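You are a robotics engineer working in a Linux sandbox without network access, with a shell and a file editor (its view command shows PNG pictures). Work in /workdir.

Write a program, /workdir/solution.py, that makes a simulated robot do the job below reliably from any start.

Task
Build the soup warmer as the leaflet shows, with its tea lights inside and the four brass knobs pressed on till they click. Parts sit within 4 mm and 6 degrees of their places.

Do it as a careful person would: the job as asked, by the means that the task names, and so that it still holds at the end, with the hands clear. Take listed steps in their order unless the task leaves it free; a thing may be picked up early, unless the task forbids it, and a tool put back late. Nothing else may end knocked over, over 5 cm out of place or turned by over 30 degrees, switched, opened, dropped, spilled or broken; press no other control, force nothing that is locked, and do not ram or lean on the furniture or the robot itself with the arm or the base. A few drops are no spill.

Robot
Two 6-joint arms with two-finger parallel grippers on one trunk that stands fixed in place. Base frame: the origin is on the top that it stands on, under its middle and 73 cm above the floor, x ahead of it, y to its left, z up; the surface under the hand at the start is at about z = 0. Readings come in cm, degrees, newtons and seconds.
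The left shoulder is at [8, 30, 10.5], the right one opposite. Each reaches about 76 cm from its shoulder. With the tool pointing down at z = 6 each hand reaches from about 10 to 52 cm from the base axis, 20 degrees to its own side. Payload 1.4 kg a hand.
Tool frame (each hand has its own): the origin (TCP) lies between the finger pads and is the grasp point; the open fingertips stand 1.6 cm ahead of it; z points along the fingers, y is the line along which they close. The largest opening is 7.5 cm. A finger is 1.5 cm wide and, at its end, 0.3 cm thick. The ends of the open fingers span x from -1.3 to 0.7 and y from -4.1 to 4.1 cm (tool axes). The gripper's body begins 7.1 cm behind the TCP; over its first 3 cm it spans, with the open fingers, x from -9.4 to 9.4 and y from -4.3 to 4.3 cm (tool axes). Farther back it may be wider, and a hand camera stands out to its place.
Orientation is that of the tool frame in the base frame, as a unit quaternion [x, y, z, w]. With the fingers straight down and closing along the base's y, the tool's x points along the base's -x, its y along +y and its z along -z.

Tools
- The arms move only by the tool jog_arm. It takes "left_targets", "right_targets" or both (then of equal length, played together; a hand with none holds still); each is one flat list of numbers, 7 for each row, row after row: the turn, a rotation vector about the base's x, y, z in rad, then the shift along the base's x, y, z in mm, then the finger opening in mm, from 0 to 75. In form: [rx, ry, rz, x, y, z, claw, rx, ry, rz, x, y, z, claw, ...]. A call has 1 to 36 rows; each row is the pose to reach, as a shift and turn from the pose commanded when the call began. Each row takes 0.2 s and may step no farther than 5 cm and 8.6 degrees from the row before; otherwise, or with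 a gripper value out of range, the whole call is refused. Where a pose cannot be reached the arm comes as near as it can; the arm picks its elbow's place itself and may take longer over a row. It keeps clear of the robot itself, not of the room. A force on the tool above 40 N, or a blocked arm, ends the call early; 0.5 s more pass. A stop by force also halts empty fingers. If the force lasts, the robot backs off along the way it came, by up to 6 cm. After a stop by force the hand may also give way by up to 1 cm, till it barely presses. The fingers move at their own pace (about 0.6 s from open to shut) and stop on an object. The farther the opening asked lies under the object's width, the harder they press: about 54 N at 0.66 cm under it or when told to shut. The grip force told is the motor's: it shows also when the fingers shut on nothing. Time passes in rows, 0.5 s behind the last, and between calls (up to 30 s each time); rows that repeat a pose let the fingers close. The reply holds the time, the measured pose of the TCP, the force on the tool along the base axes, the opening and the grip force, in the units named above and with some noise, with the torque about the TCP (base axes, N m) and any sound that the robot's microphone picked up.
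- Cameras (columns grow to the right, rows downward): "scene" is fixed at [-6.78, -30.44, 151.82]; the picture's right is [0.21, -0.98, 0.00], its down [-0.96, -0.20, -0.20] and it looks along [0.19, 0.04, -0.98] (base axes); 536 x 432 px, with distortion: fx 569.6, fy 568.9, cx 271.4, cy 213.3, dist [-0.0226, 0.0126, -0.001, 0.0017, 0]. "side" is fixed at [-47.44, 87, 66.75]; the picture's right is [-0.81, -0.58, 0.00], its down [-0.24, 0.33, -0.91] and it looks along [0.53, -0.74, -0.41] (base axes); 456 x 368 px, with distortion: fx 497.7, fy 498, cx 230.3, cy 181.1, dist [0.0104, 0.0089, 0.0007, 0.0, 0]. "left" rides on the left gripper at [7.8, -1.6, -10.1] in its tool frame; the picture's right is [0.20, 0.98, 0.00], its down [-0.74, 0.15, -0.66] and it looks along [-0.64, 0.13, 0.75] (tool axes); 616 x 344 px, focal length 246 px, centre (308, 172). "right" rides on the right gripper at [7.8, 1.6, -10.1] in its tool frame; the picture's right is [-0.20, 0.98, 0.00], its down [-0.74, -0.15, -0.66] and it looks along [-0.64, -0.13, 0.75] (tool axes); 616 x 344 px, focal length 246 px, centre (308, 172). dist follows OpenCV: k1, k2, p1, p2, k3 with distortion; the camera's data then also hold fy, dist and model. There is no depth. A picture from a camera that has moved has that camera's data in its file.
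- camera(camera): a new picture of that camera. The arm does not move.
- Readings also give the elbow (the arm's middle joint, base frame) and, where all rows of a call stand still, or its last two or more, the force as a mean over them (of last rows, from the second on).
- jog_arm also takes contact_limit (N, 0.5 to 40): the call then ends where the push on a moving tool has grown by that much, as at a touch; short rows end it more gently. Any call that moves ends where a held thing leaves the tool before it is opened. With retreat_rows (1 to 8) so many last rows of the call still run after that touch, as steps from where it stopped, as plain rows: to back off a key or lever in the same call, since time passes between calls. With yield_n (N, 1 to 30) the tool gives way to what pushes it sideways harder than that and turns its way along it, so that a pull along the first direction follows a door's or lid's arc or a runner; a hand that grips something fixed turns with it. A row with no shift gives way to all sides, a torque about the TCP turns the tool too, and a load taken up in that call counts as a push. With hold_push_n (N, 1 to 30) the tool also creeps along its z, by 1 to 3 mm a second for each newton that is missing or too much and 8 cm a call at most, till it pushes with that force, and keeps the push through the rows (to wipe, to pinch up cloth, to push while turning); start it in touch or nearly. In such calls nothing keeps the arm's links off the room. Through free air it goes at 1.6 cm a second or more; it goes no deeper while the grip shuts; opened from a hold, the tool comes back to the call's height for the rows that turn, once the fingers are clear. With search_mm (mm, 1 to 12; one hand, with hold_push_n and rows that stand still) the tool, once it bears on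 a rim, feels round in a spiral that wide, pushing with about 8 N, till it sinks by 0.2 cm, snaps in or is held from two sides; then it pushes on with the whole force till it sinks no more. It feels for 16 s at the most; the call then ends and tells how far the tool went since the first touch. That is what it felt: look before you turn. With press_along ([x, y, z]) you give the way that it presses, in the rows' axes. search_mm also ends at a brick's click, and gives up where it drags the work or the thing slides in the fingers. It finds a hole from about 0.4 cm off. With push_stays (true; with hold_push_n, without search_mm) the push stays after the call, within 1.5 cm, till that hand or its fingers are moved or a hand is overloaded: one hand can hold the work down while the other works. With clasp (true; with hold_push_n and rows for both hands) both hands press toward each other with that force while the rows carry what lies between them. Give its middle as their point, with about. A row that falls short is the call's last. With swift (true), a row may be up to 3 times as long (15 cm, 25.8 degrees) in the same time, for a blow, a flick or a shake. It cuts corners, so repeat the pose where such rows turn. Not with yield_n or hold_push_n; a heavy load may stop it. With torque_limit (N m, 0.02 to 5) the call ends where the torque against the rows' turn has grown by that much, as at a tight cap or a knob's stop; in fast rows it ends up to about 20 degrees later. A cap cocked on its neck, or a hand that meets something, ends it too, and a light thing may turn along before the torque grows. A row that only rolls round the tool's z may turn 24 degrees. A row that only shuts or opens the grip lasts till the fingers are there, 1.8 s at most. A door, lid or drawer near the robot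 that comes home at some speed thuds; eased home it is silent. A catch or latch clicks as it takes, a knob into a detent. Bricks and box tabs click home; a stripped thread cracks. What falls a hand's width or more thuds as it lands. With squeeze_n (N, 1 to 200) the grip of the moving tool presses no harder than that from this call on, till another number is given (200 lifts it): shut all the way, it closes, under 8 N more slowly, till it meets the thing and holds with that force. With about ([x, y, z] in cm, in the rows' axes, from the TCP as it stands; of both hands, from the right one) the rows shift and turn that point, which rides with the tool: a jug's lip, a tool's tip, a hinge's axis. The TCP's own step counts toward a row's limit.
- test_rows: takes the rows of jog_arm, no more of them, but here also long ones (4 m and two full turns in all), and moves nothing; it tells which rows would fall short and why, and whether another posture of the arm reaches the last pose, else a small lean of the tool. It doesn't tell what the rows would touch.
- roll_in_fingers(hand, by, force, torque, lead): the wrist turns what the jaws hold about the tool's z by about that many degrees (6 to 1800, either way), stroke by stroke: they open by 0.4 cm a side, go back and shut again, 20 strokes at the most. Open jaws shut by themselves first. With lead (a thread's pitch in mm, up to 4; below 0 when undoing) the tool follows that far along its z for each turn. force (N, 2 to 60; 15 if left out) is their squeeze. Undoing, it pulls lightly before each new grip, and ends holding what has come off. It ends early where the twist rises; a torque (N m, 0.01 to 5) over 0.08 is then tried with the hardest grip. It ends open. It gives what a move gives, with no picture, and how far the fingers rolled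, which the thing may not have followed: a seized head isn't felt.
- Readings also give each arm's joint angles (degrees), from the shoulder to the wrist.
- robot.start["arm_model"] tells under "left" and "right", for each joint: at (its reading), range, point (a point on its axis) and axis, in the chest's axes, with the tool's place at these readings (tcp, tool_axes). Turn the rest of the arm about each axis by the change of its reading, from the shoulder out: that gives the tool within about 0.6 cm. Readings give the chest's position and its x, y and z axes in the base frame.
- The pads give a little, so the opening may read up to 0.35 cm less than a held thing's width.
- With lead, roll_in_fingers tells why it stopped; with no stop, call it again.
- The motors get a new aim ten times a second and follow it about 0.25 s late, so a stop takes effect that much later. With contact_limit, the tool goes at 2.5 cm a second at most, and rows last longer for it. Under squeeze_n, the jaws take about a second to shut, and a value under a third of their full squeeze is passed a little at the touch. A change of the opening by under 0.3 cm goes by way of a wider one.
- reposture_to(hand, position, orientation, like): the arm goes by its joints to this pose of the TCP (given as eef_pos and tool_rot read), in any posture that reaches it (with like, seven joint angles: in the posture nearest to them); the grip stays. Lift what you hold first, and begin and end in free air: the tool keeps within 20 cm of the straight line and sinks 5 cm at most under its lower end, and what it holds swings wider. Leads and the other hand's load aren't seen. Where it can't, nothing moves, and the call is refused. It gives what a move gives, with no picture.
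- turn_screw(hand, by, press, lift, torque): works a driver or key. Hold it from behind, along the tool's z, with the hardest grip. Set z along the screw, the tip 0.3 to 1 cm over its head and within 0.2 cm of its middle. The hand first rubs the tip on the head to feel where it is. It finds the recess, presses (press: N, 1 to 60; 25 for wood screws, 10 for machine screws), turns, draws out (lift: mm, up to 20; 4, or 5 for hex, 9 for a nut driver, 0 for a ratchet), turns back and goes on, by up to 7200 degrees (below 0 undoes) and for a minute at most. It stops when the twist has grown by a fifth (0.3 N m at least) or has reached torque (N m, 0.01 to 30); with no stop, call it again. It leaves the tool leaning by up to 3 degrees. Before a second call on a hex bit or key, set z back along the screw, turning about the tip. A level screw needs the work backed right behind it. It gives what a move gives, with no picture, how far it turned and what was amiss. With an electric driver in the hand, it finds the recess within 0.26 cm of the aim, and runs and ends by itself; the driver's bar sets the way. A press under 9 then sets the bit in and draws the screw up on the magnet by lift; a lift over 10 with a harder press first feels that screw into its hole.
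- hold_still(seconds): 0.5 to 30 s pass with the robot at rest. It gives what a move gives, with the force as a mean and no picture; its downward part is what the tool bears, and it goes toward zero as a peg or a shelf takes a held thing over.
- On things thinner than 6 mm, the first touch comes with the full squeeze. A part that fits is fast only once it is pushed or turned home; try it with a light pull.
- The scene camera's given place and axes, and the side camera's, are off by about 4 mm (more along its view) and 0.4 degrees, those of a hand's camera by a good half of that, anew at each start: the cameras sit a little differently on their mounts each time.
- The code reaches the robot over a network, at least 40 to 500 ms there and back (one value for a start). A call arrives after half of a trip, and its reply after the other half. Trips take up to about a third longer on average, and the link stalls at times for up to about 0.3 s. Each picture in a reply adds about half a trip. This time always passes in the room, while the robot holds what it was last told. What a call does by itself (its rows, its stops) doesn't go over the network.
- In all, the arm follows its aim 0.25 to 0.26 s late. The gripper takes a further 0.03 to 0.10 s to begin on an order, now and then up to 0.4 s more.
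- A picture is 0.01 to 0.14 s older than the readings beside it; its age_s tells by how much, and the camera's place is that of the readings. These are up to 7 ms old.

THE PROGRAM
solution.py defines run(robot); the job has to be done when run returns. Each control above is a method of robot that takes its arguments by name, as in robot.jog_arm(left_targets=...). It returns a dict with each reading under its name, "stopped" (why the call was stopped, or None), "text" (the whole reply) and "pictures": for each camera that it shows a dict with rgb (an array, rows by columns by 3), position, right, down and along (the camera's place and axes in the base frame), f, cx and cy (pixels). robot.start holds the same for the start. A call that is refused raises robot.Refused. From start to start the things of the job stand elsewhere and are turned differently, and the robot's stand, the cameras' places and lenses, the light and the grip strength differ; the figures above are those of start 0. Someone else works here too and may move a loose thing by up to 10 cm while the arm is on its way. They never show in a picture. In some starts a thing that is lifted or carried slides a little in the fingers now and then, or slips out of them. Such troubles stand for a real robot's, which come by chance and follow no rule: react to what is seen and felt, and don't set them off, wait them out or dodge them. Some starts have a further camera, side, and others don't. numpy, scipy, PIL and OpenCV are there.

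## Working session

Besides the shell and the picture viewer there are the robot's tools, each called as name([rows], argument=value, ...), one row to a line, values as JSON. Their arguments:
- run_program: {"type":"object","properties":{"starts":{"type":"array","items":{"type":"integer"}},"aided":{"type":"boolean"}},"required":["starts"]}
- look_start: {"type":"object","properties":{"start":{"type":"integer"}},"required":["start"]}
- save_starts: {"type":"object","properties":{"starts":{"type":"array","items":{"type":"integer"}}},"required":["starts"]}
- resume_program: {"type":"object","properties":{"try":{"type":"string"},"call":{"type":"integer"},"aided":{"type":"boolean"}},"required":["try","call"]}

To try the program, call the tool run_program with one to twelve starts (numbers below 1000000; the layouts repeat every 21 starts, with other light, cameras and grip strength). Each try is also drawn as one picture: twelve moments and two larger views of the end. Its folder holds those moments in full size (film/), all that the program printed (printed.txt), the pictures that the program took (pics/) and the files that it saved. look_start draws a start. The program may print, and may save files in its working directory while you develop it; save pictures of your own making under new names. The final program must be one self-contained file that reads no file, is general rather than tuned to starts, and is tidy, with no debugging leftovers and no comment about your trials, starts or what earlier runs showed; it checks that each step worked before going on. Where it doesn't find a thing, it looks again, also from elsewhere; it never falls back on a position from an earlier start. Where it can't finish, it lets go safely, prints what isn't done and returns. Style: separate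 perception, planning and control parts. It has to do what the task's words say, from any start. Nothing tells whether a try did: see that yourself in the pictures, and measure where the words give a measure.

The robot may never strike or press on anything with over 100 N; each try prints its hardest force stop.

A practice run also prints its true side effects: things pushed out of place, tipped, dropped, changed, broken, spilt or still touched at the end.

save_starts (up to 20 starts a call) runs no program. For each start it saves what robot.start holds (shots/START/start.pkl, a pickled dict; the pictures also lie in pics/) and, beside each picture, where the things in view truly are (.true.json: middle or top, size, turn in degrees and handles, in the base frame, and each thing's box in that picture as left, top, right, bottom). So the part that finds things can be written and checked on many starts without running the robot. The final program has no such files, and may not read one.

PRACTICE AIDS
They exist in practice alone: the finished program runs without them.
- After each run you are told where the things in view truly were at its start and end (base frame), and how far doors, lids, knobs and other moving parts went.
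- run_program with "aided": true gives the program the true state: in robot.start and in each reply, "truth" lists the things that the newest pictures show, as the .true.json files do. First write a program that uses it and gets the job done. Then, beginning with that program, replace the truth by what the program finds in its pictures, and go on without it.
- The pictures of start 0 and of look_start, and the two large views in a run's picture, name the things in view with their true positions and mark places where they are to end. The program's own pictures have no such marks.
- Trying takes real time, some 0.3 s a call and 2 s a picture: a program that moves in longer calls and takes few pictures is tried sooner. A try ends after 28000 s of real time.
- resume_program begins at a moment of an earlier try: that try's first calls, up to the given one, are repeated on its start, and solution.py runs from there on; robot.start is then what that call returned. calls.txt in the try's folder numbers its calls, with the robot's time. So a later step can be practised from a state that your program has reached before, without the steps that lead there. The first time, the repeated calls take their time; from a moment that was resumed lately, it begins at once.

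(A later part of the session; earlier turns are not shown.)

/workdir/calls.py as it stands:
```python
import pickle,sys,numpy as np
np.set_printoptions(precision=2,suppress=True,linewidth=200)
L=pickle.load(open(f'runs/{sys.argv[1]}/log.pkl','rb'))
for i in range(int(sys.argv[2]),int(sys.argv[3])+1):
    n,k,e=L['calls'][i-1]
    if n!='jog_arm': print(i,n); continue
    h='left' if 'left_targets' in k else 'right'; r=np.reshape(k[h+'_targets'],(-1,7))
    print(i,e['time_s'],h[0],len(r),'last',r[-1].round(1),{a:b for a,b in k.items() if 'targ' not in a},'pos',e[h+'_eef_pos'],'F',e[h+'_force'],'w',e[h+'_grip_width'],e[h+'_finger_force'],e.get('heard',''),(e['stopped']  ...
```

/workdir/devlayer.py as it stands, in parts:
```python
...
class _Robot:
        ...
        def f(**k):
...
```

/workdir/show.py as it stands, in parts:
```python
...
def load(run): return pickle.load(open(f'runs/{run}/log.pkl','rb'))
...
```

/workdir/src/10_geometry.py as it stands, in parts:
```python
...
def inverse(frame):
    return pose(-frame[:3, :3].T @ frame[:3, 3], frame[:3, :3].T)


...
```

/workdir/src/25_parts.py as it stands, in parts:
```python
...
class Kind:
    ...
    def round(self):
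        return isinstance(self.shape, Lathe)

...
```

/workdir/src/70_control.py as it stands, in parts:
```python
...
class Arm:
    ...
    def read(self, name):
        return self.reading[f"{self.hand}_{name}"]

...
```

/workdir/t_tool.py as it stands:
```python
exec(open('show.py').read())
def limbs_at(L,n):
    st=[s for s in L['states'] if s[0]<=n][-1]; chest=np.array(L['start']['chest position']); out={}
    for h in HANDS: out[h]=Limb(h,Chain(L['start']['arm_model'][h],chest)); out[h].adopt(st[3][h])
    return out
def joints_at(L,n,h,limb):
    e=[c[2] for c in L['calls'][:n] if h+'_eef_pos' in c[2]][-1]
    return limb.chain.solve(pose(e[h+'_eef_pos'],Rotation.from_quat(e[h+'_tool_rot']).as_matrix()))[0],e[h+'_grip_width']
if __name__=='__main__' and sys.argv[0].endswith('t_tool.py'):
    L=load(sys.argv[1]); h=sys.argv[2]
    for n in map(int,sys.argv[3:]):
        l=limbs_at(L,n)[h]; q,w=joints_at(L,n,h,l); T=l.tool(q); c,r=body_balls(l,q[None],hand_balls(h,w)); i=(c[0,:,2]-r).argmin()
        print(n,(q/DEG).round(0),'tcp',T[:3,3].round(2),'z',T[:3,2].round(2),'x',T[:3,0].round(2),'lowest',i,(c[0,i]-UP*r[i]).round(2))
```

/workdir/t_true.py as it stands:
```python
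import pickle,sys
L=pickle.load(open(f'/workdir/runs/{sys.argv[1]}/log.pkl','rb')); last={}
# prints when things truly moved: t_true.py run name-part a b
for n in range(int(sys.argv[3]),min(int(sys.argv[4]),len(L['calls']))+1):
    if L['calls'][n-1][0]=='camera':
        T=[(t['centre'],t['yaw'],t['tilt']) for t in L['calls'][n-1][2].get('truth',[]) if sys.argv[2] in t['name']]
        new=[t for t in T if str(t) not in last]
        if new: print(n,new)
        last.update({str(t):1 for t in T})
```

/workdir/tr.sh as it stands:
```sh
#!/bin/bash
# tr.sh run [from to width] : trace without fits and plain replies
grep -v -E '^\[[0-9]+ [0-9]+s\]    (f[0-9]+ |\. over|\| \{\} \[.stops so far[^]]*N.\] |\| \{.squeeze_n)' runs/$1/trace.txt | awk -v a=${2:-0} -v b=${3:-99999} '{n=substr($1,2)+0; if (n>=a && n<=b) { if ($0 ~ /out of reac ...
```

run_program(starts=[65,67,70,72,73,74,75,76,77,78,79,83], aided=true)

```text
start 65: the program ran to its end; ended at 1033 s after 794 calls; force stops 0; side effects: none; picture: runs/029_start65/film.png
truly, at the start (base frame, cm): warmer base middle [32.3, 2.2, 4.8], turned -87.0 degrees; candle cup middle [21.7, 40.4, 1.8], turned 83.0 degrees; tea light middle [25.4, 33.1, 1.8], turned 68.0 degrees; candle cup middle [36.2, 51.4, 0.9], turned -147.0 degrees; tea light middle [9.4, 13.3, 0.9], turned -9.0 degrees; candle cup middle [19.1, 22.5, 1.8], turned -32.0 degrees; tea light middle [16.5, -8.6, 0.9], turned -57.0 degrees; long flower tile middle [44.2, -30.5, 3.7], turned -90.0 degrees; long flower tile middle [38.8, -30.5, 3.7], turned -90.0 degrees; short flower tile middle [33.0, -23.7, 3.7], turned -90.0 degrees; short flower tile middle [33.0, -37.3, 3.7], turned -90.0 degrees; warmer grate middle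 [39.0, 30.5, 2.4], turned -90.0 degrees; brass corner knob middle [42.1, -17.1, 1.8], turned 78.0 degrees; brass corner knob middle [19.4, 8.4, 0.9], turned -148.0 degrees; brass corner knob middle [15.9, -1.3, 0.9], turned -15.0 degrees; brass corner knob middle [20.1, -45.7, 1.3], turned -170.0 degrees
truly, at the end (base frame, cm): warmer base middle [32.3, 2.2, 4.8], turned -87.0 degrees; candle cup middle [32.0, 8.2, 2.7], turned -3.0 degrees; tea light middle [32.2, 8.1, 3.1], turned 11.0 degrees; candle cup middle [32.4, 2.2, 2.7], turned 124.0 degrees; tea light middle [32.4, 2.3, 3.1], turned -9.0 degrees; candle cup middle [32.7, -3.8, 2.7], turned -74.0 degrees; tea light middle [32.6, -3.8, 3.1], turned -71.0 degrees; long flower tile middle [26.9, 2.0, 4.6], turned 93.0 degrees; long flower tile middle [37.9, 2.5, 4.6], turned 93.0 degrees; short flower tile middle [32.8, -7.8, 4.6], turned -177.0 degrees; short flower tile middle [31.9, 12.1, 4.6], turned 3.0 degrees; warmer grate middle [32.4, 2.1, 8.1], turned -88.0 degrees; brass corner knob middle [27.3, -8.1, 9.4], turned 111.0 degrees; brass corner knob middle [37.4, 12.4, 9.4], turned -101.0 degrees; brass corner knob middle [26.4, 11.9, 9.4], turned 17.0 degrees; brass corner knob middle [38.3, -7.6, 9.4], turned -48.0 degrees
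seated 15 calls 794 time 1032.6 cpu 132 |

start 67: the program ran to its end; ended at 1424 s after 882 calls; force stops 0; side effects: none; picture: runs/029_start67/film.png
truly, at the start (base frame, cm): warmer base middle [33.0, -10.0, 4.8], turned -90.0 degrees; candle cup middle [12.5, 18.0, 0.9], turned -144.0 degrees; tea light middle [22.6, 20.2, 1.8], turned 139.0 degrees; candle cup middle [20.6, 1.5, 0.9], turned -36.0 degrees; tea light middle [35.0, 36.1, 1.3], turned -57.0 degrees; candle cup middle [25.1, 29.4, 1.8], turned 42.0 degrees; tea light middle [30.8, 5.0, 1.3], turned 90.0 degrees; long flower tile middle [44.2, -40.5, 3.7], turned -90.0 degrees; long flower tile middle [38.8, -40.5, 3.7], turned -90.0 degrees; short flower tile middle [33.0, -33.7, 3.7], turned -90.0 degrees; short flower tile middle [33.0, -47.3, 3.7], turned -90.0 degrees; warmer grate middle [39.0, 20.5, 2.4], turned -90.0 degrees; brass corner knob middle [14.4, -11.6, 0.9], turned -64.0 degrees; brass corner knob middle [15.1, -53.4, 0.9], turned -102.0 degrees; brass corner knob middle [32.3, -55.5, 1.3], turned 118.0 degrees; brass corner knob middle [42.0, -25.5, 1.3], turned -54.0 degrees
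truly, at the end (base frame, cm): warmer base middle [33.0, -10.0, 4.8], turned -90.0 degrees; candle cup middle [32.9, -16.0, 2.7], turned -175.0 degrees; tea light middle [33.1, -4.0, 3.1], turned 109.0 degrees; candle cup middle [33.0, -9.9, 2.7], turned -96.0 degrees; tea light middle [33.1, -9.8, 3.1], turned 166.0 degrees; candle cup middle [33.0, -3.9, 2.7], turned -17.0 degrees; tea light middle [32.8, -15.9, 3.1], turned 41.0 degrees; long flower tile middle [38.5, -9.9, 4.6], turned 90.0 degrees; long flower tile middle [27.5, -9.9, 4.6], turned 90.0 degrees; short flower tile middle [33.1, -20.0, 4.6], turned 0.0 degrees; short flower tile middle [33.1, 0.0, 4.6], turned 0.0 degrees; warmer grate middle [33.0, -9.9, 8.1], turned -91.0 degrees; brass corner knob middle [27.5, -20.0, 9.4], turned -109.0 degrees; brass corner knob middle [38.5, 0.0, 9.4], turned -62.0 degrees; brass corner knob middle [27.5, 0.0, 9.4], turned -97.0 degrees; brass corner knob middle [38.5, -20.0, 9.4], turned -48.0 degrees
seated 15 calls 882 time 1423.5 cpu 157 |

start 70: the program ran to its end; ended at 1312 s after 921 calls; force stops 0; side effects: none; picture: runs/029_start70/film.png
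truly, at the start (base frame, cm): warmer base middle [28.6, -13.9, 4.8], turned -82.0 degrees; candle cup middle [31.4, 35.8, 0.9], turned -33.0 degrees; tea light middle [15.0, -11.3, 0.9], turned -33.0 degrees; candle cup middle [5.1, -9.6, 0.9], turned -91.0 degrees; tea light middle [22.9, 30.5, 1.4], turned -19.0 degrees; candle cup middle [16.2, 5.0, 1.8], turned -120.0 degrees; tea light middle [4.4, 14.2, 0.9], turned 91.0 degrees; long flower tile middle [39.2, -45.5, 3.7], turned -90.0 degrees; long flower tile middle [33.8, -45.5, 3.7], turned -90.0 degrees; short flower tile middle [28.0, -38.7, 3.7], turned -90.0 degrees; short flower tile middle [28.0, -52.3, 3.7], turned -90.0 degrees; warmer grate middle [34.0, 15.5, 2.4], turned -90.0 degrees; brass corner knob middle [26.9, -66.9, 0.9], turned 173.0 degrees; brass corner knob middle [13.0, -22.5, 0.9], turned -56.0 degrees; brass corner knob middle [34.2, -26.5, 1.1], turned -175.0 degrees; brass corner knob middle [13.2, -60.6, 0.9], turned 179.0 degrees
truly, at the end (base frame, cm): warmer base middle [28.6, -13.9, 4.8], turned -82.0 degrees; candle cup middle [29.3, -19.9, 2.7], turned -129.0 degrees; tea light middle [28.6, -13.8, 3.1], turned -41.0 degrees; candle cup middle [27.7, -7.9, 2.7], turned -52.0 degrees; tea light middle [29.2, -19.9, 3.1], turned 153.0 degrees; candle cup middle [28.5, -13.8, 2.7], turned -158.0 degrees; tea light middle [27.5, -8.0, 3.1], turned 99.0 degrees; long flower tile middle [34.1, -13.0, 4.6], turned 98.0 degrees; long flower tile middle [23.2, -14.6, 4.6], turned 98.0 degrees; short flower tile middle [30.0, -23.8, 4.6], turned 8.0 degrees; short flower tile middle [27.3, -3.9, 4.6], turned 8.0 degrees; warmer grate middle [28.6, -13.8, 8.1], turned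 -82.0 degrees; brass corner knob middle [21.7, -4.8, 9.4], turned -74.0 degrees; brass corner knob middle [32.6, -3.2, 9.4], turned -33.0 degrees; brass corner knob middle [24.6, -24.6, 9.4], turned -158.0 degrees; brass corner knob middle [35.5, -23.0, 9.4], turned -68.0 degrees
seated 15 calls 921 time 1311.7 cpu 158 |

start 72: the program ran to its end; ended at 1767 s after 992 calls; force stops 0; side effects: none; picture: runs/029_start72/film.png
truly, at the start (base frame, cm): warmer base middle [33.5, -0.3, 4.8], turned -88.0 degrees; candle cup middle [28.2, 39.5, 1.8], turned -90.0 degrees; tea light middle [21.5, 5.0, 0.9], turned 14.0 degrees; candle cup middle [28.2, 30.5, 1.8], turned -90.0 degrees; tea light middle [17.6, 34.0, 1.4], turned 179.0 degrees; candle cup middle [18.6, -2.6, 0.9], turned -65.0 degrees; tea light middle [17.2, 17.3, 1.3], turned 171.0 degrees; long flower tile middle [44.2, -30.5, 3.7], turned -90.0 degrees; long flower tile middle [38.8, -30.5, 3.7], turned -90.0 degrees; short flower tile middle [33.0, -23.7, 3.7], turned -90.0 degrees; short flower tile middle [33.0, -37.3, 3.7], turned -90.0 degrees; warmer grate middle [39.0, 30.5, 2.4], turned -90.0 degrees; brass corner knob middle [23.6, -13.0, 0.9], turned -70.0 degrees; brass corner knob middle [51.8, -24.6, 0.9], turned 147.0 degrees; brass corner knob middle [12.4, 5.5, 0.9], turned 105.0 degrees; brass corner knob middle [14.1, -24.9, 0.9], turned -70.0 degrees
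truly, at the end (base frame, cm): warmer base middle [33.5, -0.3, 4.8], turned -88.0 degrees; candle cup middle [33.5, -0.5, 2.7], turned -178.0 degrees; tea light middle [33.2, 5.6, 3.1], turned 47.0 degrees; candle cup middle [33.2, 5.6, 2.7], turned -133.0 degrees; tea light middle [33.6, -6.6, 3.1], turned -12.0 degrees; candle cup middle [33.6, -6.5, 2.7], turned -78.0 degrees; tea light middle [33.4, -0.4, 3.1], turned 147.0 degrees; long flower tile middle [28.0, -0.4, 4.6], turned -88.0 degrees; long flower tile middle [39.0, -0.1, 4.6], turned -88.0 degrees; short flower tile middle [33.2, 9.7, 4.6], turned -178.0 degrees; short flower tile middle [33.8, -10.4, 4.6], turned 2.0 degrees; warmer grate middle [33.4, -0.3, 8.1], turned -88.0 degrees; brass corner knob middle [38.7, 9.8, 9.4], turned 54.0 degrees; brass corner knob middle [28.3, -10.5, 9.4], turned -90.0 degrees; brass corner knob middle [27.6, 9.5, 9.4], turned 138.0 degrees; brass corner knob middle [39.3, -10.2, 9.4], turned 83.0 degrees
seated 15 calls 992 time 1766.5 cpu 178 |

start 73: the program ran to its end; ended at 977 s after 763 calls; force stops 0; side effects: none; picture: runs/029_start73/film.png
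truly, at the start (base frame, cm): warmer base middle [33.0, 20.0, 4.8], turned -90.0 degrees; candle cup middle [27.6, 47.3, 1.8], turned -105.0 degrees; tea light middle [36.1, 72.4, 0.9], turned 95.0 degrees; candle cup middle [10.7, 45.6, 0.9], turned -39.0 degrees; tea light middle [22.3, 30.3, 0.9], turned 3.0 degrees; candle cup middle [15.7, 18.8, 0.9], turned 5.0 degrees; tea light middle [7.4, 65.0, 0.9], turned 158.0 degrees; long flower tile middle [41.2, -12.6, 3.7], turned -93.0 degrees; long flower tile middle [35.8, -12.3, 3.7], turned -93.0 degrees; short flower tile middle [30.4, -5.2, 3.7], turned -93.0 degrees; short flower tile middle [29.6, -18.7, 3.7], turned -93.0 degrees; warmer grate middle [39.0, 50.5, 2.4], turned -90.0 degrees; brass corner knob middle [44.5, 22.7, 0.9], turned -148.0 degrees; brass corner knob middle [23.3, 4.4, 0.9], turned -13.0 degrees; brass corner knob middle [45.0, 13.2, 0.9], turned 178.0 degrees; brass corner knob middle [19.4, 10.1, 0.9], turned -48.0 degrees
truly, at the end (base frame, cm): warmer base middle [33.0, 20.0, 4.8], turned -90.0 degrees; candle cup middle [33.0, 20.1, 2.7], turned -167.0 degrees; tea light middle [33.1, 14.1, 3.1], turned 6.0 degrees; candle cup middle [33.1, 14.0, 2.7], turned -170.0 degrees; tea light middle [33.1, 25.9, 3.1], turned -161.0 degrees; candle cup middle [33.1, 26.0, 2.7], turned 51.0 degrees; tea light middle [32.9, 19.9, 3.1], turned 51.0 degrees; long flower tile middle [27.5, 20.1, 4.6], turned -90.0 degrees; long flower tile middle [38.5, 20.0, 4.6], turned -90.0 degrees; short flower tile middle [32.9, 30.0, 4.6], turned 0.0 degrees; short flower tile middle [33.1, 10.0, 4.6], turned -180.0 degrees; warmer grate middle [33.0, 20.1, 8.1], turned -90.0 degrees;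 brass corner knob middle [38.5, 30.0, 9.4], turned -88.0 degrees; brass corner knob middle [27.5, 30.0, 9.4], turned 78.0 degrees; brass corner knob middle [38.5, 10.0, 9.4], turned 135.0 degrees; brass corner knob middle [27.5, 10.0, 9.4], turned -17.0 degrees
seated 15 calls 763 time 976.7 cpu 139 | 70 a cup slipped out of the fingers

start 74: the program ran to its end; ended at 1048 s after 756 calls; force stops 0; side effects: none; picture: runs/029_start74/film.png
truly, at the start (base frame, cm): warmer base middle [30.0, -5.0, 4.8], turned -94.0 degrees; candle cup middle [2.9, 14.1, 0.9], turned 111.0 degrees; tea light middle [42.5, 6.6, 0.9], turned 161.0 degrees; candle cup middle [19.6, 44.8, 1.4], turned 20.0 degrees; tea light middle [20.0, 35.2, 1.8], turned -103.0 degrees; candle cup middle [9.1, -5.2, 0.9], turned 114.0 degrees; tea light middle [18.1, 20.0, 1.6], turned -174.0 degrees; long flower tile middle [44.2, -35.5, 3.7], turned -90.0 degrees; long flower tile middle [38.8, -35.5, 3.7], turned -90.0 degrees; short flower tile middle [33.0, -28.7, 3.7], turned -90.0 degrees; short flower tile middle [33.0, -42.3, 3.7], turned -90.0 degrees; warmer grate middle [38.5, 29.3, 2.4], turned -90.0 degrees; brass corner knob middle [16.8, -4.4, 0.9], turned -166.0 degrees; brass corner knob middle [41.3, -14.9, 0.9], turned 170.0 degrees; brass corner knob middle [14.0, -30.9, 0.9], turned -153.0 degrees; brass corner knob middle [25.2, -49.3, 1.8], turned 83.0 degrees
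truly, at the end (base frame, cm): warmer base middle [30.0, -5.0, 4.8], turned -94.0 degrees; candle cup middle [30.0, -5.0, 2.7], turned 76.0 degrees; tea light middle [30.0, -4.9, 3.1], turned 142.0 degrees; candle cup middle [30.4, 0.9, 2.7], turned -120.0 degrees; tea light middle [30.4, 0.8, 3.1], turned 164.0 degrees; candle cup middle [29.5, -11.0, 2.7], turned 109.0 degrees; tea light middle [29.4, -11.0, 3.1], turned 39.0 degrees; long flower tile middle [24.5, -4.7, 4.6], turned 86.0 degrees; long flower tile middle [35.5, -5.5, 4.6], turned 86.0 degrees; short flower tile middle [30.7, 5.0, 4.6], turned 176.0 degrees; short flower tile middle [29.4, -15.0, 4.6], turned -4.0 degrees; warmer grate middle [30.0, -5.1, 8.1], turned -94.0 degrees; brass corner knob middle [23.8, -14.6, 9.4], turned 159.0 degrees; brass corner knob middle [34.8, -15.3, 9.4], turned 179.0 degrees; brass corner knob middle [10.9, -9.2, 0.9], turned 102.0 degrees; brass corner knob middle [25.2, 5.3, 9.4], turned -154.0 degrees
Not done, because a knob took too many tries. Still to be fitted: 1 x knob.
An arm could not be folded away.
seated 14 calls 756 time 1048.2 cpu 597 |

start 75: the program ran to its end; ended at 2388 s after 1500 calls; force stops 0; side effects: none; picture: runs/029_start75/film.png
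truly, at the start (base frame, cm): warmer base middle [35.1, 17.7, 4.8], turned -93.0 degrees; candle cup middle [29.2, 71.6, 0.9], turned 152.0 degrees; tea light middle [25.1, 40.2, 1.8], turned -64.0 degrees; candle cup middle [13.6, 52.7, 0.9], turned 43.0 degrees; tea light middle [11.9, 43.9, 0.9], turned -104.0 degrees; candle cup middle [17.0, 28.8, 0.9], turned -106.0 degrees; tea light middle [12.2, 14.3, 0.9], turned 134.0 degrees; long flower tile middle [43.9, -10.4, 3.7], turned -89.0 degrees; long flower tile middle [38.5, -10.5, 3.7], turned -89.0 degrees; short flower tile middle [32.6, -3.8, 3.7], turned -89.0 degrees; short flower tile middle [32.8, -17.4, 3.7], turned -89.0 degrees; warmer grate middle [39.0, 50.5, 2.4], turned -90.0 degrees; brass corner knob middle [8.8, -7.0, 0.9], turned 47.0 degrees; brass corner knob middle [13.5, 2.8, 0.9], turned -44.0 degrees; brass corner knob middle [28.5, -14.8, 1.8], turned 29.0 degrees; brass corner knob middle [14.3, -6.8, 0.9], turned 78.0 degrees
truly, at the end (base frame, cm): warmer base middle [35.1, 17.7, 4.8], turned -93.0 degrees; candle cup middle [35.4, 23.5, 2.7], turned 104.0 degrees; tea light middle [34.9, 17.6, 3.1], turned -127.0 degrees; candle cup middle [34.7, 11.6, 2.7], turned -65.0 degrees; tea light middle [34.6, 11.6, 3.1], turned 118.0 degrees; candle cup middle [35.0, 17.7, 2.7], turned 161.0 degrees; tea light middle [35.3, 23.6, 3.1], turned 146.0 degrees; long flower tile middle [29.6, 18.0, 4.6], turned -93.0 degrees; long flower tile middle [40.6, 17.4, 4.6], turned -93.0 degrees; short flower tile middle [34.5, 7.6, 4.6], turned 177.0 degrees; warmer grate middle [35.0, 17.6, 8.1], turned -93.0 degrees; brass corner knob middle [3.2, -0.2, 1.1], turned -167.0 degrees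; brass corner knob middle [30.2, 28.0, 9.4], turned 27.0 degrees; brass corner knob middle [41.2, 27.3, 9.4], turned 86.0 degrees; brass corner knob middle [29.0, 8.0, 9.4], turned 103.0 degrees; beech board middle [32.6, -10.6, 1.3], turned -89.0 degrees
RuntimeError: call cap
seated 14 calls 1500 time 2386.4 cpu 352 | 726 the left arm stopped in row 8 (left hand): the held thing le | 972 no knob was found | 1094 no knob was found | 1198 no knob was found | 1312 no knob was found | 1423 no knob was found

start 76: the program ran to its end; ended at 1026 s after 856 calls; force stops 0; side effects: none; picture: runs/029_start76/film.png
truly, at the start (base frame, cm): warmer base middle [35.6, -20.9, 4.8], turned -100.0 degrees; candle cup middle [20.5, -16.0, 0.9], turned -147.0 degrees; tea light middle [21.6, 25.0, 1.6], turned -61.0 degrees; candle cup middle [28.2, 10.5, 1.8], turned -90.0 degrees; tea light middle [9.0, 1.3, 0.9], turned 161.0 degrees; candle cup middle [25.7, -2.9, 1.8], turned 141.0 degrees; tea light middle [9.6, 11.4, 0.9], turned -154.0 degrees; long flower tile middle [44.2, -50.5, 3.7], turned -90.0 degrees; long flower tile middle [38.8, -50.5, 3.7], turned -90.0 degrees; short flower tile middle [33.0, -43.7, 3.7], turned -90.0 degrees; short flower tile middle [33.0, -57.3, 3.7], turned -90.0 degrees; warmer grate middle [39.0, 10.5, 2.4], turned -90.0 degrees; brass corner knob middle [25.8, -63.0, 1.8], turned -20.0 degrees; brass corner knob middle [32.2, -65.6, 1.3], turned 23.0 degrees; brass corner knob middle [58.3, -47.6, 0.9], turned 37.0 degrees; brass corner knob middle [20.9, -62.7, 1.8], turned -5.0 degrees
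truly, at the end (base frame, cm): warmer base middle [35.6, -20.9, 4.8], turned -100.0 degrees; candle cup middle [35.5, -20.8, 2.7], turned 155.0 degrees; tea light middle [36.7, -14.9, 3.1], turned 2.0 degrees; candle cup middle [34.4, -26.7, 2.7], turned -100.0 degrees; tea light middle [34.3, -26.6, 3.1], turned 120.0 degrees; candle cup middle [36.6, -14.9, 2.7], turned 100.0 degrees; tea light middle [35.6, -20.9, 3.1], turned 135.0 degrees; long flower tile middle [41.0, -21.8, 4.6], turned 80.0 degrees; long flower tile middle [30.2, -19.9, 4.6], turned 80.0 degrees; short flower tile middle [33.8, -30.8, 4.6], turned -10.0 degrees; short flower tile middle [37.4, -11.0, 4.6], turned -10.0 degrees; warmer grate middle [35.7, -20.8, 8.1], turned -100.0 degrees; brass corner knob middle [28.4, -29.8, 9.4], turned 30.0 degrees; brass corner knob middle [39.2, -31.7, 9.4], turned 108.0 degrees; brass corner knob middle [42.7, -12.1, 9.4], turned 56.0 degrees; brass corner knob middle [31.9, -10.1, 9.4], turned 89.0 degrees
seated 15 calls 856 time 1026.0 cpu 126 |

start 77: the program ran to its end; ended at 1797 s after 1082 calls; force stops 0; side effects: none; picture: runs/029_start77/film.png
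truly, at the start (base frame, cm): warmer base middle [36.1, 22.7, 4.8], turned -92.0 degrees; candle cup middle [27.3, 64.8, 1.7], turned -84.0 degrees; tea light middle [21.5, 63.0, 1.8], turned -90.0 degrees; candle cup middle [28.2, 50.5, 1.8], turned -90.0 degrees; tea light middle [7.1, 48.7, 0.9], turned -43.0 degrees; candle cup middle [24.0, 41.2, 1.8], turned -7.0 degrees; tea light middle [17.0, 24.0, 0.9], turned -82.0 degrees; long flower tile middle [42.9, -9.4, 3.7], turned -92.0 degrees; long flower tile middle [37.5, -9.2, 3.7], turned -92.0 degrees; short flower tile middle [31.9, -2.3, 3.7], turned -92.0 degrees; short flower tile middle [31.5, -15.9, 3.7], turned -92.0 degrees; warmer grate middle [39.0, 50.5, 2.4], turned -90.0 degrees; brass corner knob middle [35.4, 4.2, 1.8], turned 75.0 degrees; brass corner knob middle [22.3, 12.8, 0.9], turned -130.0 degrees; brass corner knob middle [29.6, -24.9, 1.1], turned 1.0 degrees; brass corner knob middle [22.2, -31.1, 0.9], turned -123.0 degrees
truly, at the end (base frame, cm): warmer base middle [36.1, 22.7, 4.8], turned -92.0 degrees; candle cup middle [36.1, 22.6, 2.7], turned -172.0 degrees; tea light middle [36.0, 16.8, 3.1], turned 175.0 degrees; candle cup middle [36.3, 28.6, 2.7], turned -92.0 degrees; tea light middle [36.2, 22.5, 3.1], turned -163.0 degrees; candle cup middle [35.9, 16.7, 2.7], turned -72.0 degrees; tea light middle [36.4, 28.5, 3.1], turned -68.0 degrees; long flower tile middle [41.6, 22.6, 4.6], turned -92.0 degrees; long flower tile middle [30.6, 22.8, 4.6], turned -92.0 degrees; short flower tile middle [35.7, 12.8, 4.6], turned -2.0 degrees; short flower tile middle [36.5, 32.7, 4.6], turned -2.0 degrees; warmer grate middle [36.1, 22.6, 8.1], turned -92.0 degrees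; brass corner knob middle [30.3, 12.9, 9.4], turned 89.0 degrees; brass corner knob middle [30.9, 32.9, 9.4], turned -58.0 degrees; brass corner knob middle [41.3, 12.6, 9.4], turned 134.0 degrees; brass corner knob middle [41.9, 32.6, 9.4], turned 41.0 degrees
seated 15 calls 1082 time 1796.5 cpu 241 |

start 78: the program ran to its end; ended at 1035 s after 836 calls; force stops 0; side effects: none; picture: runs/029_start78/film.png
truly, at the start (base frame, cm): warmer base middle [31.7, 7.9, 4.8], turned -87.0 degrees; candle cup middle [19.1, 44.8, 1.8], turned -163.0 degrees; tea light middle [23.5, 56.5, 0.9], turned 5.0 degrees; candle cup middle [44.1, 19.5, 0.9], turned -82.0 degrees; tea light middle [19.3, 15.9, 0.9], turned -29.0 degrees; candle cup middle [19.4, 26.0, 1.8], turned -100.0 degrees; tea light middle [19.0, 0.7, 0.9], turned 177.0 degrees; long flower tile middle [44.2, -20.5, 3.7], turned -90.0 degrees; long flower tile middle [38.8, -20.5, 3.7], turned -90.0 degrees; short flower tile middle [33.0, -13.7, 3.7], turned -90.0 degrees; short flower tile middle [33.0, -27.3, 3.7], turned -90.0 degrees; warmer grate middle [37.6, 38.8, 2.4], turned -89.0 degrees; brass corner knob middle [11.7, -10.7, 0.9], turned 59.0 degrees; brass corner knob middle [51.6, -18.0, 0.9], turned 114.0 degrees; brass corner knob middle [17.9, -19.1, 1.3], turned -15.0 degrees; brass corner knob middle [45.2, -5.4, 1.3], turned 59.0 degrees
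truly, at the end (base frame, cm): warmer base middle [31.7, 7.9, 4.8], turned -87.0 degrees; candle cup middle [31.6, 7.9, 2.7], turned 94.0 degrees; tea light middle [31.2, 13.9, 3.1], turned -101.0 degrees; candle cup middle [32.0, 2.1, 2.7], turned -120.0 degrees; tea light middle [31.9, 1.9, 3.1], turned 37.0 degrees; candle cup middle [31.4, 13.9, 2.7], turned -174.0 degrees; tea light middle [31.6, 8.0, 3.1], turned -135.0 degrees; long flower tile middle [37.3, 8.2, 4.6], turned -87.0 degrees; long flower tile middle [26.3, 7.7, 4.6], turned -87.0 degrees; short flower tile middle [31.3, 17.9, 4.6], turned 3.0 degrees; short flower tile middle [32.3, -2.1, 4.6], turned -177.0 degrees; warmer grate middle [31.8, 8.0, 8.1], turned -87.0 degrees; brass corner knob middle [26.7, -2.3, 9.4], turned 47.0 degrees; brass corner knob middle [37.7, -1.8, 9.4], turned 162.0 degrees; brass corner knob middle [25.8, 17.7, 9.4], turned 150.0 degrees; brass corner knob middle [36.7, 18.2, 9.4], turned 127.0 degrees
seated 15 calls 836 time 1034.6 cpu 149 |

start 79: the program ran to its end; ended at 1018 s after 741 calls; force stops 0; side effects: none; picture: runs/029_start79/film.png
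truly, at the start (base frame, cm): warmer base middle [26.7, 19.9, 4.8], turned -73.0 degrees; candle cup middle [25.4, 53.7, 1.8], turned 93.0 degrees; tea light middle [27.7, 42.5, 1.8], turned -130.0 degrees; candle cup middle [4.3, 46.1, 0.9], turned -108.0 degrees; tea light middle [31.7, 66.1, 1.3], turned 112.0 degrees; candle cup middle [5.9, 63.4, 0.9], turned 93.0 degrees; tea light middle [21.1, 36.8, 1.8], turned 83.0 degrees; long flower tile middle [43.0, -10.5, 3.7], turned -89.0 degrees; long flower tile middle [37.6, -10.6, 3.7], turned -89.0 degrees; short flower tile middle [31.7, -3.9, 3.7], turned -89.0 degrees; short flower tile middle [32.0, -17.5, 3.7], turned -89.0 degrees; warmer grate middle [39.0, 50.5, 2.4], turned -90.0 degrees; brass corner knob middle [11.6, 16.8, 0.9], turned -91.0 degrees; brass corner knob middle [45.0, 21.2, 0.9], turned 56.0 degrees; brass corner knob middle [9.3, 5.8, 0.9], turned -26.0 degrees; brass corner knob middle [28.3, -9.5, 1.8], turned 95.0 degrees
truly, at the end (base frame, cm): warmer base middle [26.7, 19.9, 4.8], turned -73.0 degrees; candle cup middle [26.8, 19.8, 2.7], turned 19.0 degrees; tea light middle [26.8, 19.7, 3.1], turned 172.0 degrees; candle cup middle [28.4, 14.1, 2.7], turned 102.0 degrees; tea light middle [28.5, 14.2, 3.1], turned -13.0 degrees; candle cup middle [25.0, 25.5, 2.7], turned -49.0 degrees; tea light middle [25.1, 25.6, 3.1], turned 1.0 degrees; long flower tile middle [21.5, 18.3, 4.6], turned -73.0 degrees; long flower tile middle [32.0, 21.5, 4.6], turned -73.0 degrees; short flower tile middle [23.7, 29.4, 4.6], turned 17.0 degrees; short flower tile middle [29.6, 10.3, 4.6], turned -163.0 degrees; warmer grate middle [26.7, 19.8, 8.1], turned -73.0 degrees; brass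 corner knob middle [18.5, 27.8, 9.4], turned -59.0 degrees; brass corner knob middle [24.4, 8.7, 9.4], turned -2.0 degrees; brass corner knob middle [29.0, 31.0, 9.4], turned 36.0 degrees; brass corner knob middle [35.0, 11.9, 9.4], turned 143.0 degrees
seated 15 calls 741 time 1017.8 cpu 121 |

start 83: the program ran to its end; ended at 1277 s after 733 calls; force stops 0; side effects: none; picture: runs/029_start83/film.png
truly, at the start (base frame, cm): warmer base middle [29.2, -21.2, 4.8], turned 157.0 degrees; candle cup middle [21.3, 29.5, 0.9], turned 162.0 degrees; tea light middle [6.3, 13.5, 0.9], turned -87.0 degrees; candle cup middle [11.5, 1.2, 0.9], turned -141.0 degrees; tea light middle [43.9, -5.8, 0.9], turned -50.0 degrees; candle cup middle [26.0, 0.2, 1.8], turned 5.0 degrees; tea light middle [22.7, 10.8, 1.8], turned 5.0 degrees; long flower tile middle [44.2, -50.5, 3.7], turned -90.0 degrees; long flower tile middle [38.8, -50.5, 3.7], turned -90.0 degrees; short flower tile middle [33.0, -43.7, 3.7], turned -90.0 degrees; short flower tile middle [33.0, -57.3, 3.7], turned -90.0 degrees; warmer grate middle [39.0, 10.5, 2.4], turned -90.0 degrees; brass corner knob middle [4.4, -47.0, 0.9], turned -97.0 degrees; brass corner knob middle [15.7, -32.6, 1.1], turned -148.0 degrees; brass corner knob middle [25.6, -37.3, 1.8], turned -112.0 degrees; brass corner knob middle [12.7, -70.0, 0.9], turned -18.0 degrees
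truly, at the end (base frame, cm): warmer base middle [29.2, -21.2, 4.8], turned 157.0 degrees; candle cup middle [23.7, -18.9, 2.7], turned -12.0 degrees; tea light middle [23.5, -19.0, 3.1], turned 174.0 degrees; candle cup middle [29.2, -21.2, 2.7], turned 164.0 degrees; tea light middle [34.6, -23.6, 3.1], turned -119.0 degrees; candle cup middle [34.7, -23.5, 2.7], turned -33.0 degrees; tea light middle [29.2, -21.3, 3.1], turned -33.0 degrees; long flower tile middle [27.0, -26.3, 4.6], turned -23.0 degrees; long flower tile middle [31.4, -16.2, 4.6], turned -23.0 degrees; short flower tile middle [19.9, -17.3, 4.6], turned 67.0 degrees; short flower tile middle [38.4, -25.2, 4.6], turned 66.0 degrees; warmer grate middle [29.2, -21.3, 8.1], turned -23.0 degrees; brass corner knob middle [40.6, -20.1, 9.4], turned 60.0 degrees; brass corner knob middle [17.8, -22.3, 9.4], turned -159.0 degrees; brass corner knob middle [22.2, -12.2, 9.4], turned -47.0 degrees; brass corner knob middle [36.2, -30.2, 9.4], turned 49.0 degrees
seated 15 calls 733 time 1277.0 cpu 123 |
```

```bash
cd /workdir; ./tr.sh 029_start74 715 760 120 | uniq | head -24; python3 calls.py 029_start74 750 756 | cut -c1-170; echo; ./tr.sh 029_start75 690 745 130 | head -20; python3 calls.py 029_start75 720 727 | cut -c1-170; python3 t_true.py 029_start75 knob 700 760 | cut -c1-200; echo; ./tr.sh 029_start73 55 80 130; python3 calls.py 029_start73 66 70 | cut -c1-170
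```

```text
[730] . in [-0.6 -0.3 4.8 0.2 0.2 -0. ] 0.45 0.48 [0. 0.]
[731] | {} ['heard: snap'] [-2.4, 3.2, -3.5] 2.04 58.3
[733] confirm knob 3 left
[734] -> truth [25.2, 5.3, 9.4] y-154.0 T0 SEATED
[734] pick right knob[14.5 -30.1 0.8]T0r c4.2 ->None [12. -9. 1.]T0 pitch35
[746] set_down
[747] ? (row 20: joint 6 at its end (1 is at the shoulder); short by 1.0 cm an
[756] examine knob[12. -9. 1.]T0r right
[756] TROUBLE the right arm cannot get to a place
[756] -> truth [10.9, -9.2, 0.9] y102.0 T0 knob[12. -9. 1.]T0r+0.00
[756] examine knob[12. -9. 1.]T0r left
[756] TROUBLE the right arm cannot get to a place
[756] -> truth [10.9, -9.2, 0.9] y102.0 T0 knob[12. -9. 1.]T0r+0.00
[756] examine knob[12. -9. 1.]T0r left
[756] TROUBLE the right arm cannot get to a place
[756] -> truth [10.9, -9.2, 0.9] y102.0 T0 knob[12. -9. 1.]T0r+0.00
[756] examine knob[12. -9. 1.]T0r left
[756] TROUBLE the right arm cannot get to a place
[756] -> truth [10.9, -9.2, 0.9] y102.0 T0 knob[12. -9. 1.]T0r+0.00
[756] examine knob[12. -9. 1.]T0r left
[756] TROUBLE the right arm cannot get to a place
[756] -> truth [10.9, -9.2, 0.9] y102.0 T0 knob[12. -9. 1.]T0r+0.00
[756] examine knob[12. -9. 1.]T0r left
[756] TROUBLE the right arm cannot get to a place
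750 1040.5 r 12 last [ -0.5  -0.5   1.  -50.   -6.3 -10.8   0. ] {} pos [9.89, -13.88, 9.68] F [-0.1, 2.6, 0.6] w 2.09 59.2  
751 1042.0 r 4 last [  0.   -0.    0.    7.6  40.7 -40.6   0. ] {} pos [10.61, -9.85, 5.72] F [-0.1, -0.8, 1.0] w 2.09 59.2  
752 1043.4 r 4 last [  0.   -0.   -0.   -0.2   0.8 -26.4   0. ] {} pos [10.51, -9.66, 3.15] F [-1.2, 0.2, 1.4] w 2.09 58.9  
753 1044.3 r 1 last [  0.   -0.   -0.    0.6  -1.  -10.8   0. ] {} pos [10.75, -9.67, 2.35] F [-3.9, 1.6, 1.8] w 2.09 59.2  
754 1045.3 r 1 last [-0.   0.  -0.  -1.8 -0.9 -2.8  0. ] {} pos [10.74, -9.72, 2.33] F [2.5, -1.0, 3.5] w 2.09 59.1  
755 1046.6 r 1 last [ 0.  0.  0.  0.  0.  0. 38.] {} pos [10.7, -9.68, 2.29] F [1.3, 0.3, 0.9] w 3.79 0.0  
756 1048.2 r 5 last [ 0.   0.   0.   1.  -0.7 40.6 38. ] {} pos [10.91, -9.99, 5.76] F [0.0, -0.6, -1.6] w 3.79 0.1  

[692] . in [-0.8 0.3 6.5 0.1 -0.1 -0. ] 0.45 0.65 [0. 0.]
[694] | {} ['heard: snap'] [-1.5, 0.5, 2.4] 2.05 52.7
[696] confirm knob 3 left
[697] -> truth [30.2, 28.0, 9.4] y27.0 T0 SEATED
[697] examine knob[14.4 -6.5 0.8]T0 left
[704] -> truth [14.3, -6.8, 0.9] y78.0 T0 knob[14. -6.7 0.8]T0l+0.10 knob[27.9 -15.2 1.7]T0 knob[8.7 -7.4 0.8]T0
[704] examine knob[8.7 -7.4 0.8]T0 left
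[713] -> truth [8.8, -7.0, 0.9] y47.0 T0 knob[14. -6.7 0.8]T0l+0.10 knob[8.5 -7. 0.8]T0l+0.09 knob[27.9 -15.2 1.7]T0
[713] pick left knob[8.5 -7. 0.8]T0l c1.2 ->1 [28.7 7.9 9.3]T0 pitch10
[724] seat 1
[726] | {} ['stopped in row 8 (left hand): the held thing left the tool; the commanded pose is now the measured one'] STOP stopped
[726] TROUBLE the left arm stopped in row 8 (left hand): the held thing left the tool; the commanded pose is now the measured one
[726] -> truth [30.2, 28.0, 9.4] y27.0 T0 NOT
[726] recover
[728] miss
[728] examine knob[8.5 -7. 0.8]T0l left
[736] miss
[736] -> truth [14.5, -6.8, 0.9] y76.0 T0 knob[14. -6.7 0.8]T0l+0.10 knob[27.9 -15.2 1.7]T0 knob[27.6 -12.5 1.7]T0
[736] pick left knob[14. -6.7 0.8]T0l c1.2 ->1 [28.7 7.9 9.3]T0 pitch10
720 1056.2 l 4 last [ -0.    0.    0.   -0.4  -0.5 -26.9  38. ] {} pos [8.1, -7.32, 3.04] F [-0.2, -0.1, 0.9] w 3.83 0.0  
721 1057.2 l 1 last [-0.   0.  -0.   0.3  1.4 -3.7 38. ] {} pos [8.12, -7.15, 2.6] F [-0.5, 0.0, 0.4] w 3.83 0.1  
722 1058.4 l 1 last [0. 0. 0. 0. 0. 0. 0.] {'squeeze_n': 200} pos [8.14, -7.18, 2.53] F [-0.3, -0.7, 1.6] w 2.07 52.8  
723 1060.2 l 5 last [ 0.  -0.   0.   0.5  0.8 40.1  0. ] {} pos [8.2, -6.97, 5.88] F [-0.1, -0.1, -2.1] w 2.07 53.4  
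724 camera
725 test_rows
726 1063.4 l 11 last [ -0.   -0.    0.7 205.9 146.6  78.2   0. ] {} pos [20.96, -1.33, 10.33] F [0.3, -0.1, 0.7] w 0.01 40.7  stopped in row 8 (left hand): the held thing
727 1064.6 l 1 last [ 0.   0.   0.   0.   0.   0.  29.6] {} pos [20.9, -1.37, 10.3] F [1.3, -0.5, 0.4] w 3.0 0.1  
701 [([8.8, -7.0, 0.9], 47.0, 0), ([30.2, 28.0, 9.4], 27.0, 0), ([28.4, -14.8, 1.8], 29.0, 0), ([14.3, -6.8, 0.9], 78.0, 0)]
724 [([8.6, -6.9, 4.2], 47.0, 1)]
732 [([3.2, -0.2, 1.1], -167.0, 88), ([14.5, -6.8, 0.9], 76.0, 0)]
748 [([14.5, -6.7, 4.4], 76.0, 1)]
752 [([28.9, 7.9, 12.8], 103.0, 1)]
756 [([28.9, 8.0, 10.8], 104.0, 0)]
759 [([28.9, 8.0, 9.9], 104.0, 0)]

[60] -> truth [27.6, 47.3, 1.8] y-105.0 T0 cup[27.2 47.9 1.8]T0l-0.01 cup[15.6 19.6 0.8]T0 cup[10.5 46.6 0.8]T0
[60] pick left cup[27.2 47.9 1.8]T0l c1.9 ->0 [32.9 20.8 2.6]T0 pitch0
[70] TROUBLE a cup slipped out of the fingers
[70] recover
[72] miss
[72] examine cup[27.2 47.9 1.8]T0l left
[78] -> truth [27.7, 47.3, 1.8] y-105.0 T0 cup[27.2 48. 1.8]T0l+0.02 cup[15.6 19.6 0.8]T0 cup[10.5 46.6 0.8]T0
[78] pick left cup[27.2 48. 1.8]T0l c1.9 ->0 [32.9 20.8 2.6]T0 pitch0
66 116.5 l 4 last [  0.    0.   -0.   -0.1  -0.8 -29.7  68. ] {} pos [27.62, 47.09, 3.46] F [-0.8, -0.3, 0.6] w 6.79 0.1  
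67 117.3 l 1 last [ 0.  -0.   0.   0.7  0.8 -2.  68. ] {} pos [27.73, 47.12, 3.27] F [-3.9, -0.9, 0.1] w 6.79 0.1  
68 118.9 l 1 last [0. 0. 0. 0. 0. 0. 0.] {'squeeze_n': 30} pos [27.75, 47.13, 3.22] F [0.3, 0.2, 1.0] w 4.57 29.6  
69 120.6 l 4 last [-0.   0.  -0.   0.3 -0.5 40.   0. ] {} pos [27.82, 47.13, 6.75] F [4.0, 3.3, 0.2] w 3.39 0.1  
70 camera
```

```bash
cd /workdir; python3 calls.py 024_start19 461 469 | cut -c1-170; python3 t_true.py 024_start19 "long flower" 456 480 | cut -c1-200; for r in 022_start19 024_start19 025_start19 026_start26 026_start27 027_start58 029_start73 029_start75; do echo $r $(awk '/\] pick /{n++} /TROUBLE.*(slipped|held thing left)/{printf "pick#%d ", n}' runs/$r/trace.txt) total $(grep -c '\] pick ' runs/$r/trace.txt); done; ./tr.sh 025_start19 905 935 130 | tail -8; ./tr.sh 022_start19 940 975 130 | tail -6; cat t_slip.py | head -20
```

```text
461 658.0 r 4 last [ -0.   -0.   -0.    0.5  -0.8 -29.3  22. ] {} pos [37.54, -36.31, 4.99] F [-3.8, 1.1, 0.2] w 2.21 0.1  
462 658.8 r 1 last [ 0.  -0.  -0.  -1.5  0.5 -0.8 22. ] {} pos [37.24, -36.28, 4.57] F [-1.8, 0.8, -1.1] w 2.21 0.1  
463 659.6 r 1 last [ 0.  -0.   0.   0.9  0.1  2.  22. ] {} pos [37.32, -36.31, 4.73] F [-0.1, 0.5, -2.2] w 2.21 0.1  
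464 660.5 r 1 last [ 0.  -0.   0.   0.7  0.5  1.8 22. ] {} pos [37.44, -36.19, 4.86] F [-2.6, 0.1, -1.9] w 2.21 0.0  
465 661.5 r 1 last [0. 0. 0. 0. 0. 0. 0.] {'squeeze_n': 200} pos [37.47, -36.21, 4.97] F [-1.4, -0.1, 0.1] w 0.45 59.2  
466 663.1 r 5 last [ 0.   0.  -0.  -0.1 -0.3 40.   0. ] {} pos [37.44, -36.3, 8.92] F [-4.7, 0.7, -2.2] w 0.0 44.0  
467 camera
468 664.4 r 1 last [ 0.  0.  0.  0.  0.  0. 13.] {} pos [37.56, -36.24, 9.08] F [-0.3, 0.1, -0.6] w 1.29 0.0  
469 666.0 r 5 last [ 0.   0.  -0.  -0.3 -0.3 40.  13. ] {} pos [37.58, -36.29, 12.87] F [-0.3, 0.8, -1.1] w 1.29 0.1  
456 [([30.4, 2.9, 4.6], -106.0, 0), ([37.6, -32.7, 3.7], -92.0, 0)]
467 [([37.7, -33.1, 3.7], -91.0, 5)]
022_start19 pick#17 total 18
024_start19 pick#11 total 11
025_start19 pick#14 total 22
026_start26 pick#3 total 24
026_start27 pick#15 total 18
027_start58 pick#16 total 19
029_start73 pick#1 total 20
029_start75 pick#13 total 15
[926] -> truth [33.3, 12.8, 12.3] y48.0 T1 NOT
[926] recover
[927] set_down
[931] | {} ['stopped in row 2 (right hand): the held thing left the tool; the commanded pose is now the measured one'] STOP stoppe
[931] TROUBLE the right arm stopped in row 2 (right hand): the held thing left the tool; the commanded pose is now the measured on
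[931] recover
[933] miss
[933] examine knob[5.4 -44. 0.8]T0 right
[963] -> truth [27.6, -6.8, 9.4] y120.0 T0 SEATED
[963] pick right knob[22.2 -31.7 1.8]T2r c1.5 ->0 [37.7 -9. 9.4]T0 pitch11
[973] TROUBLE a knob slipped out of the fingers
[973] recover
[975] miss
[975] pick right knob[14.9 3. 0.8]T0r c1.5 ->0 [37.7 -9. 9.4]T0 pitch15
import pickle,sys,numpy as np,glob,os
from scipy.spatial.transform import Rotation as R
np.set_printoptions(precision=1,suppress=True)
for p in sorted(sum([glob.glob(f'runs/{a}*/log.pkl') for a in sys.argv[1:]],[])):
    C=pickle.load(open(p,'rb'))['calls']; out=[]; lifts=0; T=[]; hold=None
    for n,(c,k,e) in enumerate(C,1):
        if c=='camera' and e.get('truth'):
            T=e['truth']
            if hold:
                h,name,rel,cnt,pos,q=hold; t=[t for t in T if t['name']==name]
                if t and cnt<2:
                    r=min((R.from_quat(q).inv().apply(np.array(x['centre'])-pos) for x in t),key=lambda r:np.linalg.norm(r-rel))
                    if np.linalg.norm(r-rel)>(0.5 if cnt==0 else 0.8): out.append(f"{n}:{name.split()[0]}/{'lift' if cnt==0 else 'carry'} {r-rel}")
                    hold[2]=r
                hold[3]+=1
        elif c=='jog_arm':
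            h='left' if 'left_targets' in k else 'right'; pos=np.array(e[h+'_eef_pos']); q=e[h+'_tool_rot']
            if 'squeeze_n' in k and T:
                w=e[h+'_grip_width']; cand=[t for t in T if 'base' not in t['name']]
                if not cand or w<0.2: continue
```

```bash
cd /workdir; cat > t_z4.py <<'E'
exec(open('t_where.py').read().split("if sys.argv[0].endswith('t_where")[0])
import collections
R=collections.defaultdict(list)
for run in sorted(r[5:] for p in sys.argv[1:] for r in glob.glob(f'runs/{p}*')):
    L=load(run); C=L['calls']; out=[]
    for n,(c,k,e) in enumerate(C,1):
        if c=='jog_arm' and 'squeeze_n' in k:
            h='left' if 'left_targets' in k else 'right'
            end=next((m for m in range(n,len(C)) if C[m][0]=='jog_arm' and C[m][1].get(h+'_targets',[0])[-1]>0),len(C))
            G=[f for f in L['fits'] if n<f['n']<=end and f.get('axes') is not None and tuple(f['spread'])[0]==.12]
            lost=C[end-1][2].get(h+'_grip_width',C[end-2][2].get(h+'_grip_width',9))<e[h+'_grip_width']-.35
            z=[(inverse(f['axes'])@f['F'][0])[2,3]+.4 for f in G]
            if G: R[G[0]['shape']].append((z[0],e[h+'_grip_width'],e[h+'_finger_force']))
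            if lost or (G and G[0]['shape'] in('CUP','LIGHT','KNOB') and abs(z[min(2,len(z)-1)]-z[0])>.2) or (G and G[0]['shape']=='KNOB' and z[0]>1.6): out.append(f"{n}{'LOST' if lost else ''}:w{e[h+'_grip_width']}"+str(np.round(z[:3],1)))
    if out: print(run,*out)
for k,v in R.items(): print(k,len(v),np.percentile(v,[1,10,50,90,99],axis=0).T.round(2).tolist())
E
timeout 500 python3 t_z4.py 025 026 027 028 029 | cut -c1-220
```

```text
025_start19 74:w4.57[1.3 1.5 1.6] 767LOST:w2.08[1.2 1.3 1.3]
026_start26 137LOST:w4.68[]
026_start27 633LOST:w2.06[]
026_start29 157:w4.68[1.6 1.9 1.9]
027_start55 99:w4.6[1.3 1.3 0.9]
027_start57 72:w4.6[1.4 1.5 1.8]
027_start58 710LOST:w2.08[]
028_start61 116:w4.69[1.2 1.2 0.8]
028_start71 223:w3.66[1.3 1.7 1.6]
028_start81 747:w2.1[1.1 1.7 1.7]
029_start73 68LOST:w4.57[]
029_start75 722LOST:w2.07[1.1]
029_start77 849:w2.03[1.1 1.1 1.6]
029_start78 716:w2.13[1.6]
CUP 192 [[1.22, 1.31, 1.42, 1.51, 1.6], [4.54, 4.56, 4.64, 4.7, 4.72], [25.7, 26.3, 28.4, 30.5, 31.51]]
LIGHT 197 [[1.16, 1.29, 1.42, 1.54, 1.7], [3.6, 3.63, 3.66, 3.69, 3.72], [20.4, 21.0, 23.0, 25.3, 26.22]]
LONG_TILE 121 [[0.98, 1.26, 1.74, 2.79, 3.37], [0.41, 0.43, 0.45, 0.47, 0.48], [49.4, 49.9, 53.9, 59.7, 60.44]]
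SHORT_TILE 118 [[0.05, 0.97, 1.09, 1.23, 1.61], [0.39, 0.4, 0.42, 0.44, 0.45], [49.52, 49.97, 54.05, 59.83, 60.3]]
GRATE 56 [[0.44, 0.5, 0.6, 0.7, 0.84], [5.12, 5.14, 5.16, 5.19, 5.2], [49.51, 49.75, 54.0, 59.8, 60.47]]
KNOB 297 [[0.96, 1.05, 1.17, 1.32, 1.53], [2.01, 2.03, 2.06, 2.09, 2.11], [49.59, 50.1, 54.4, 60.0, 60.5]]
```

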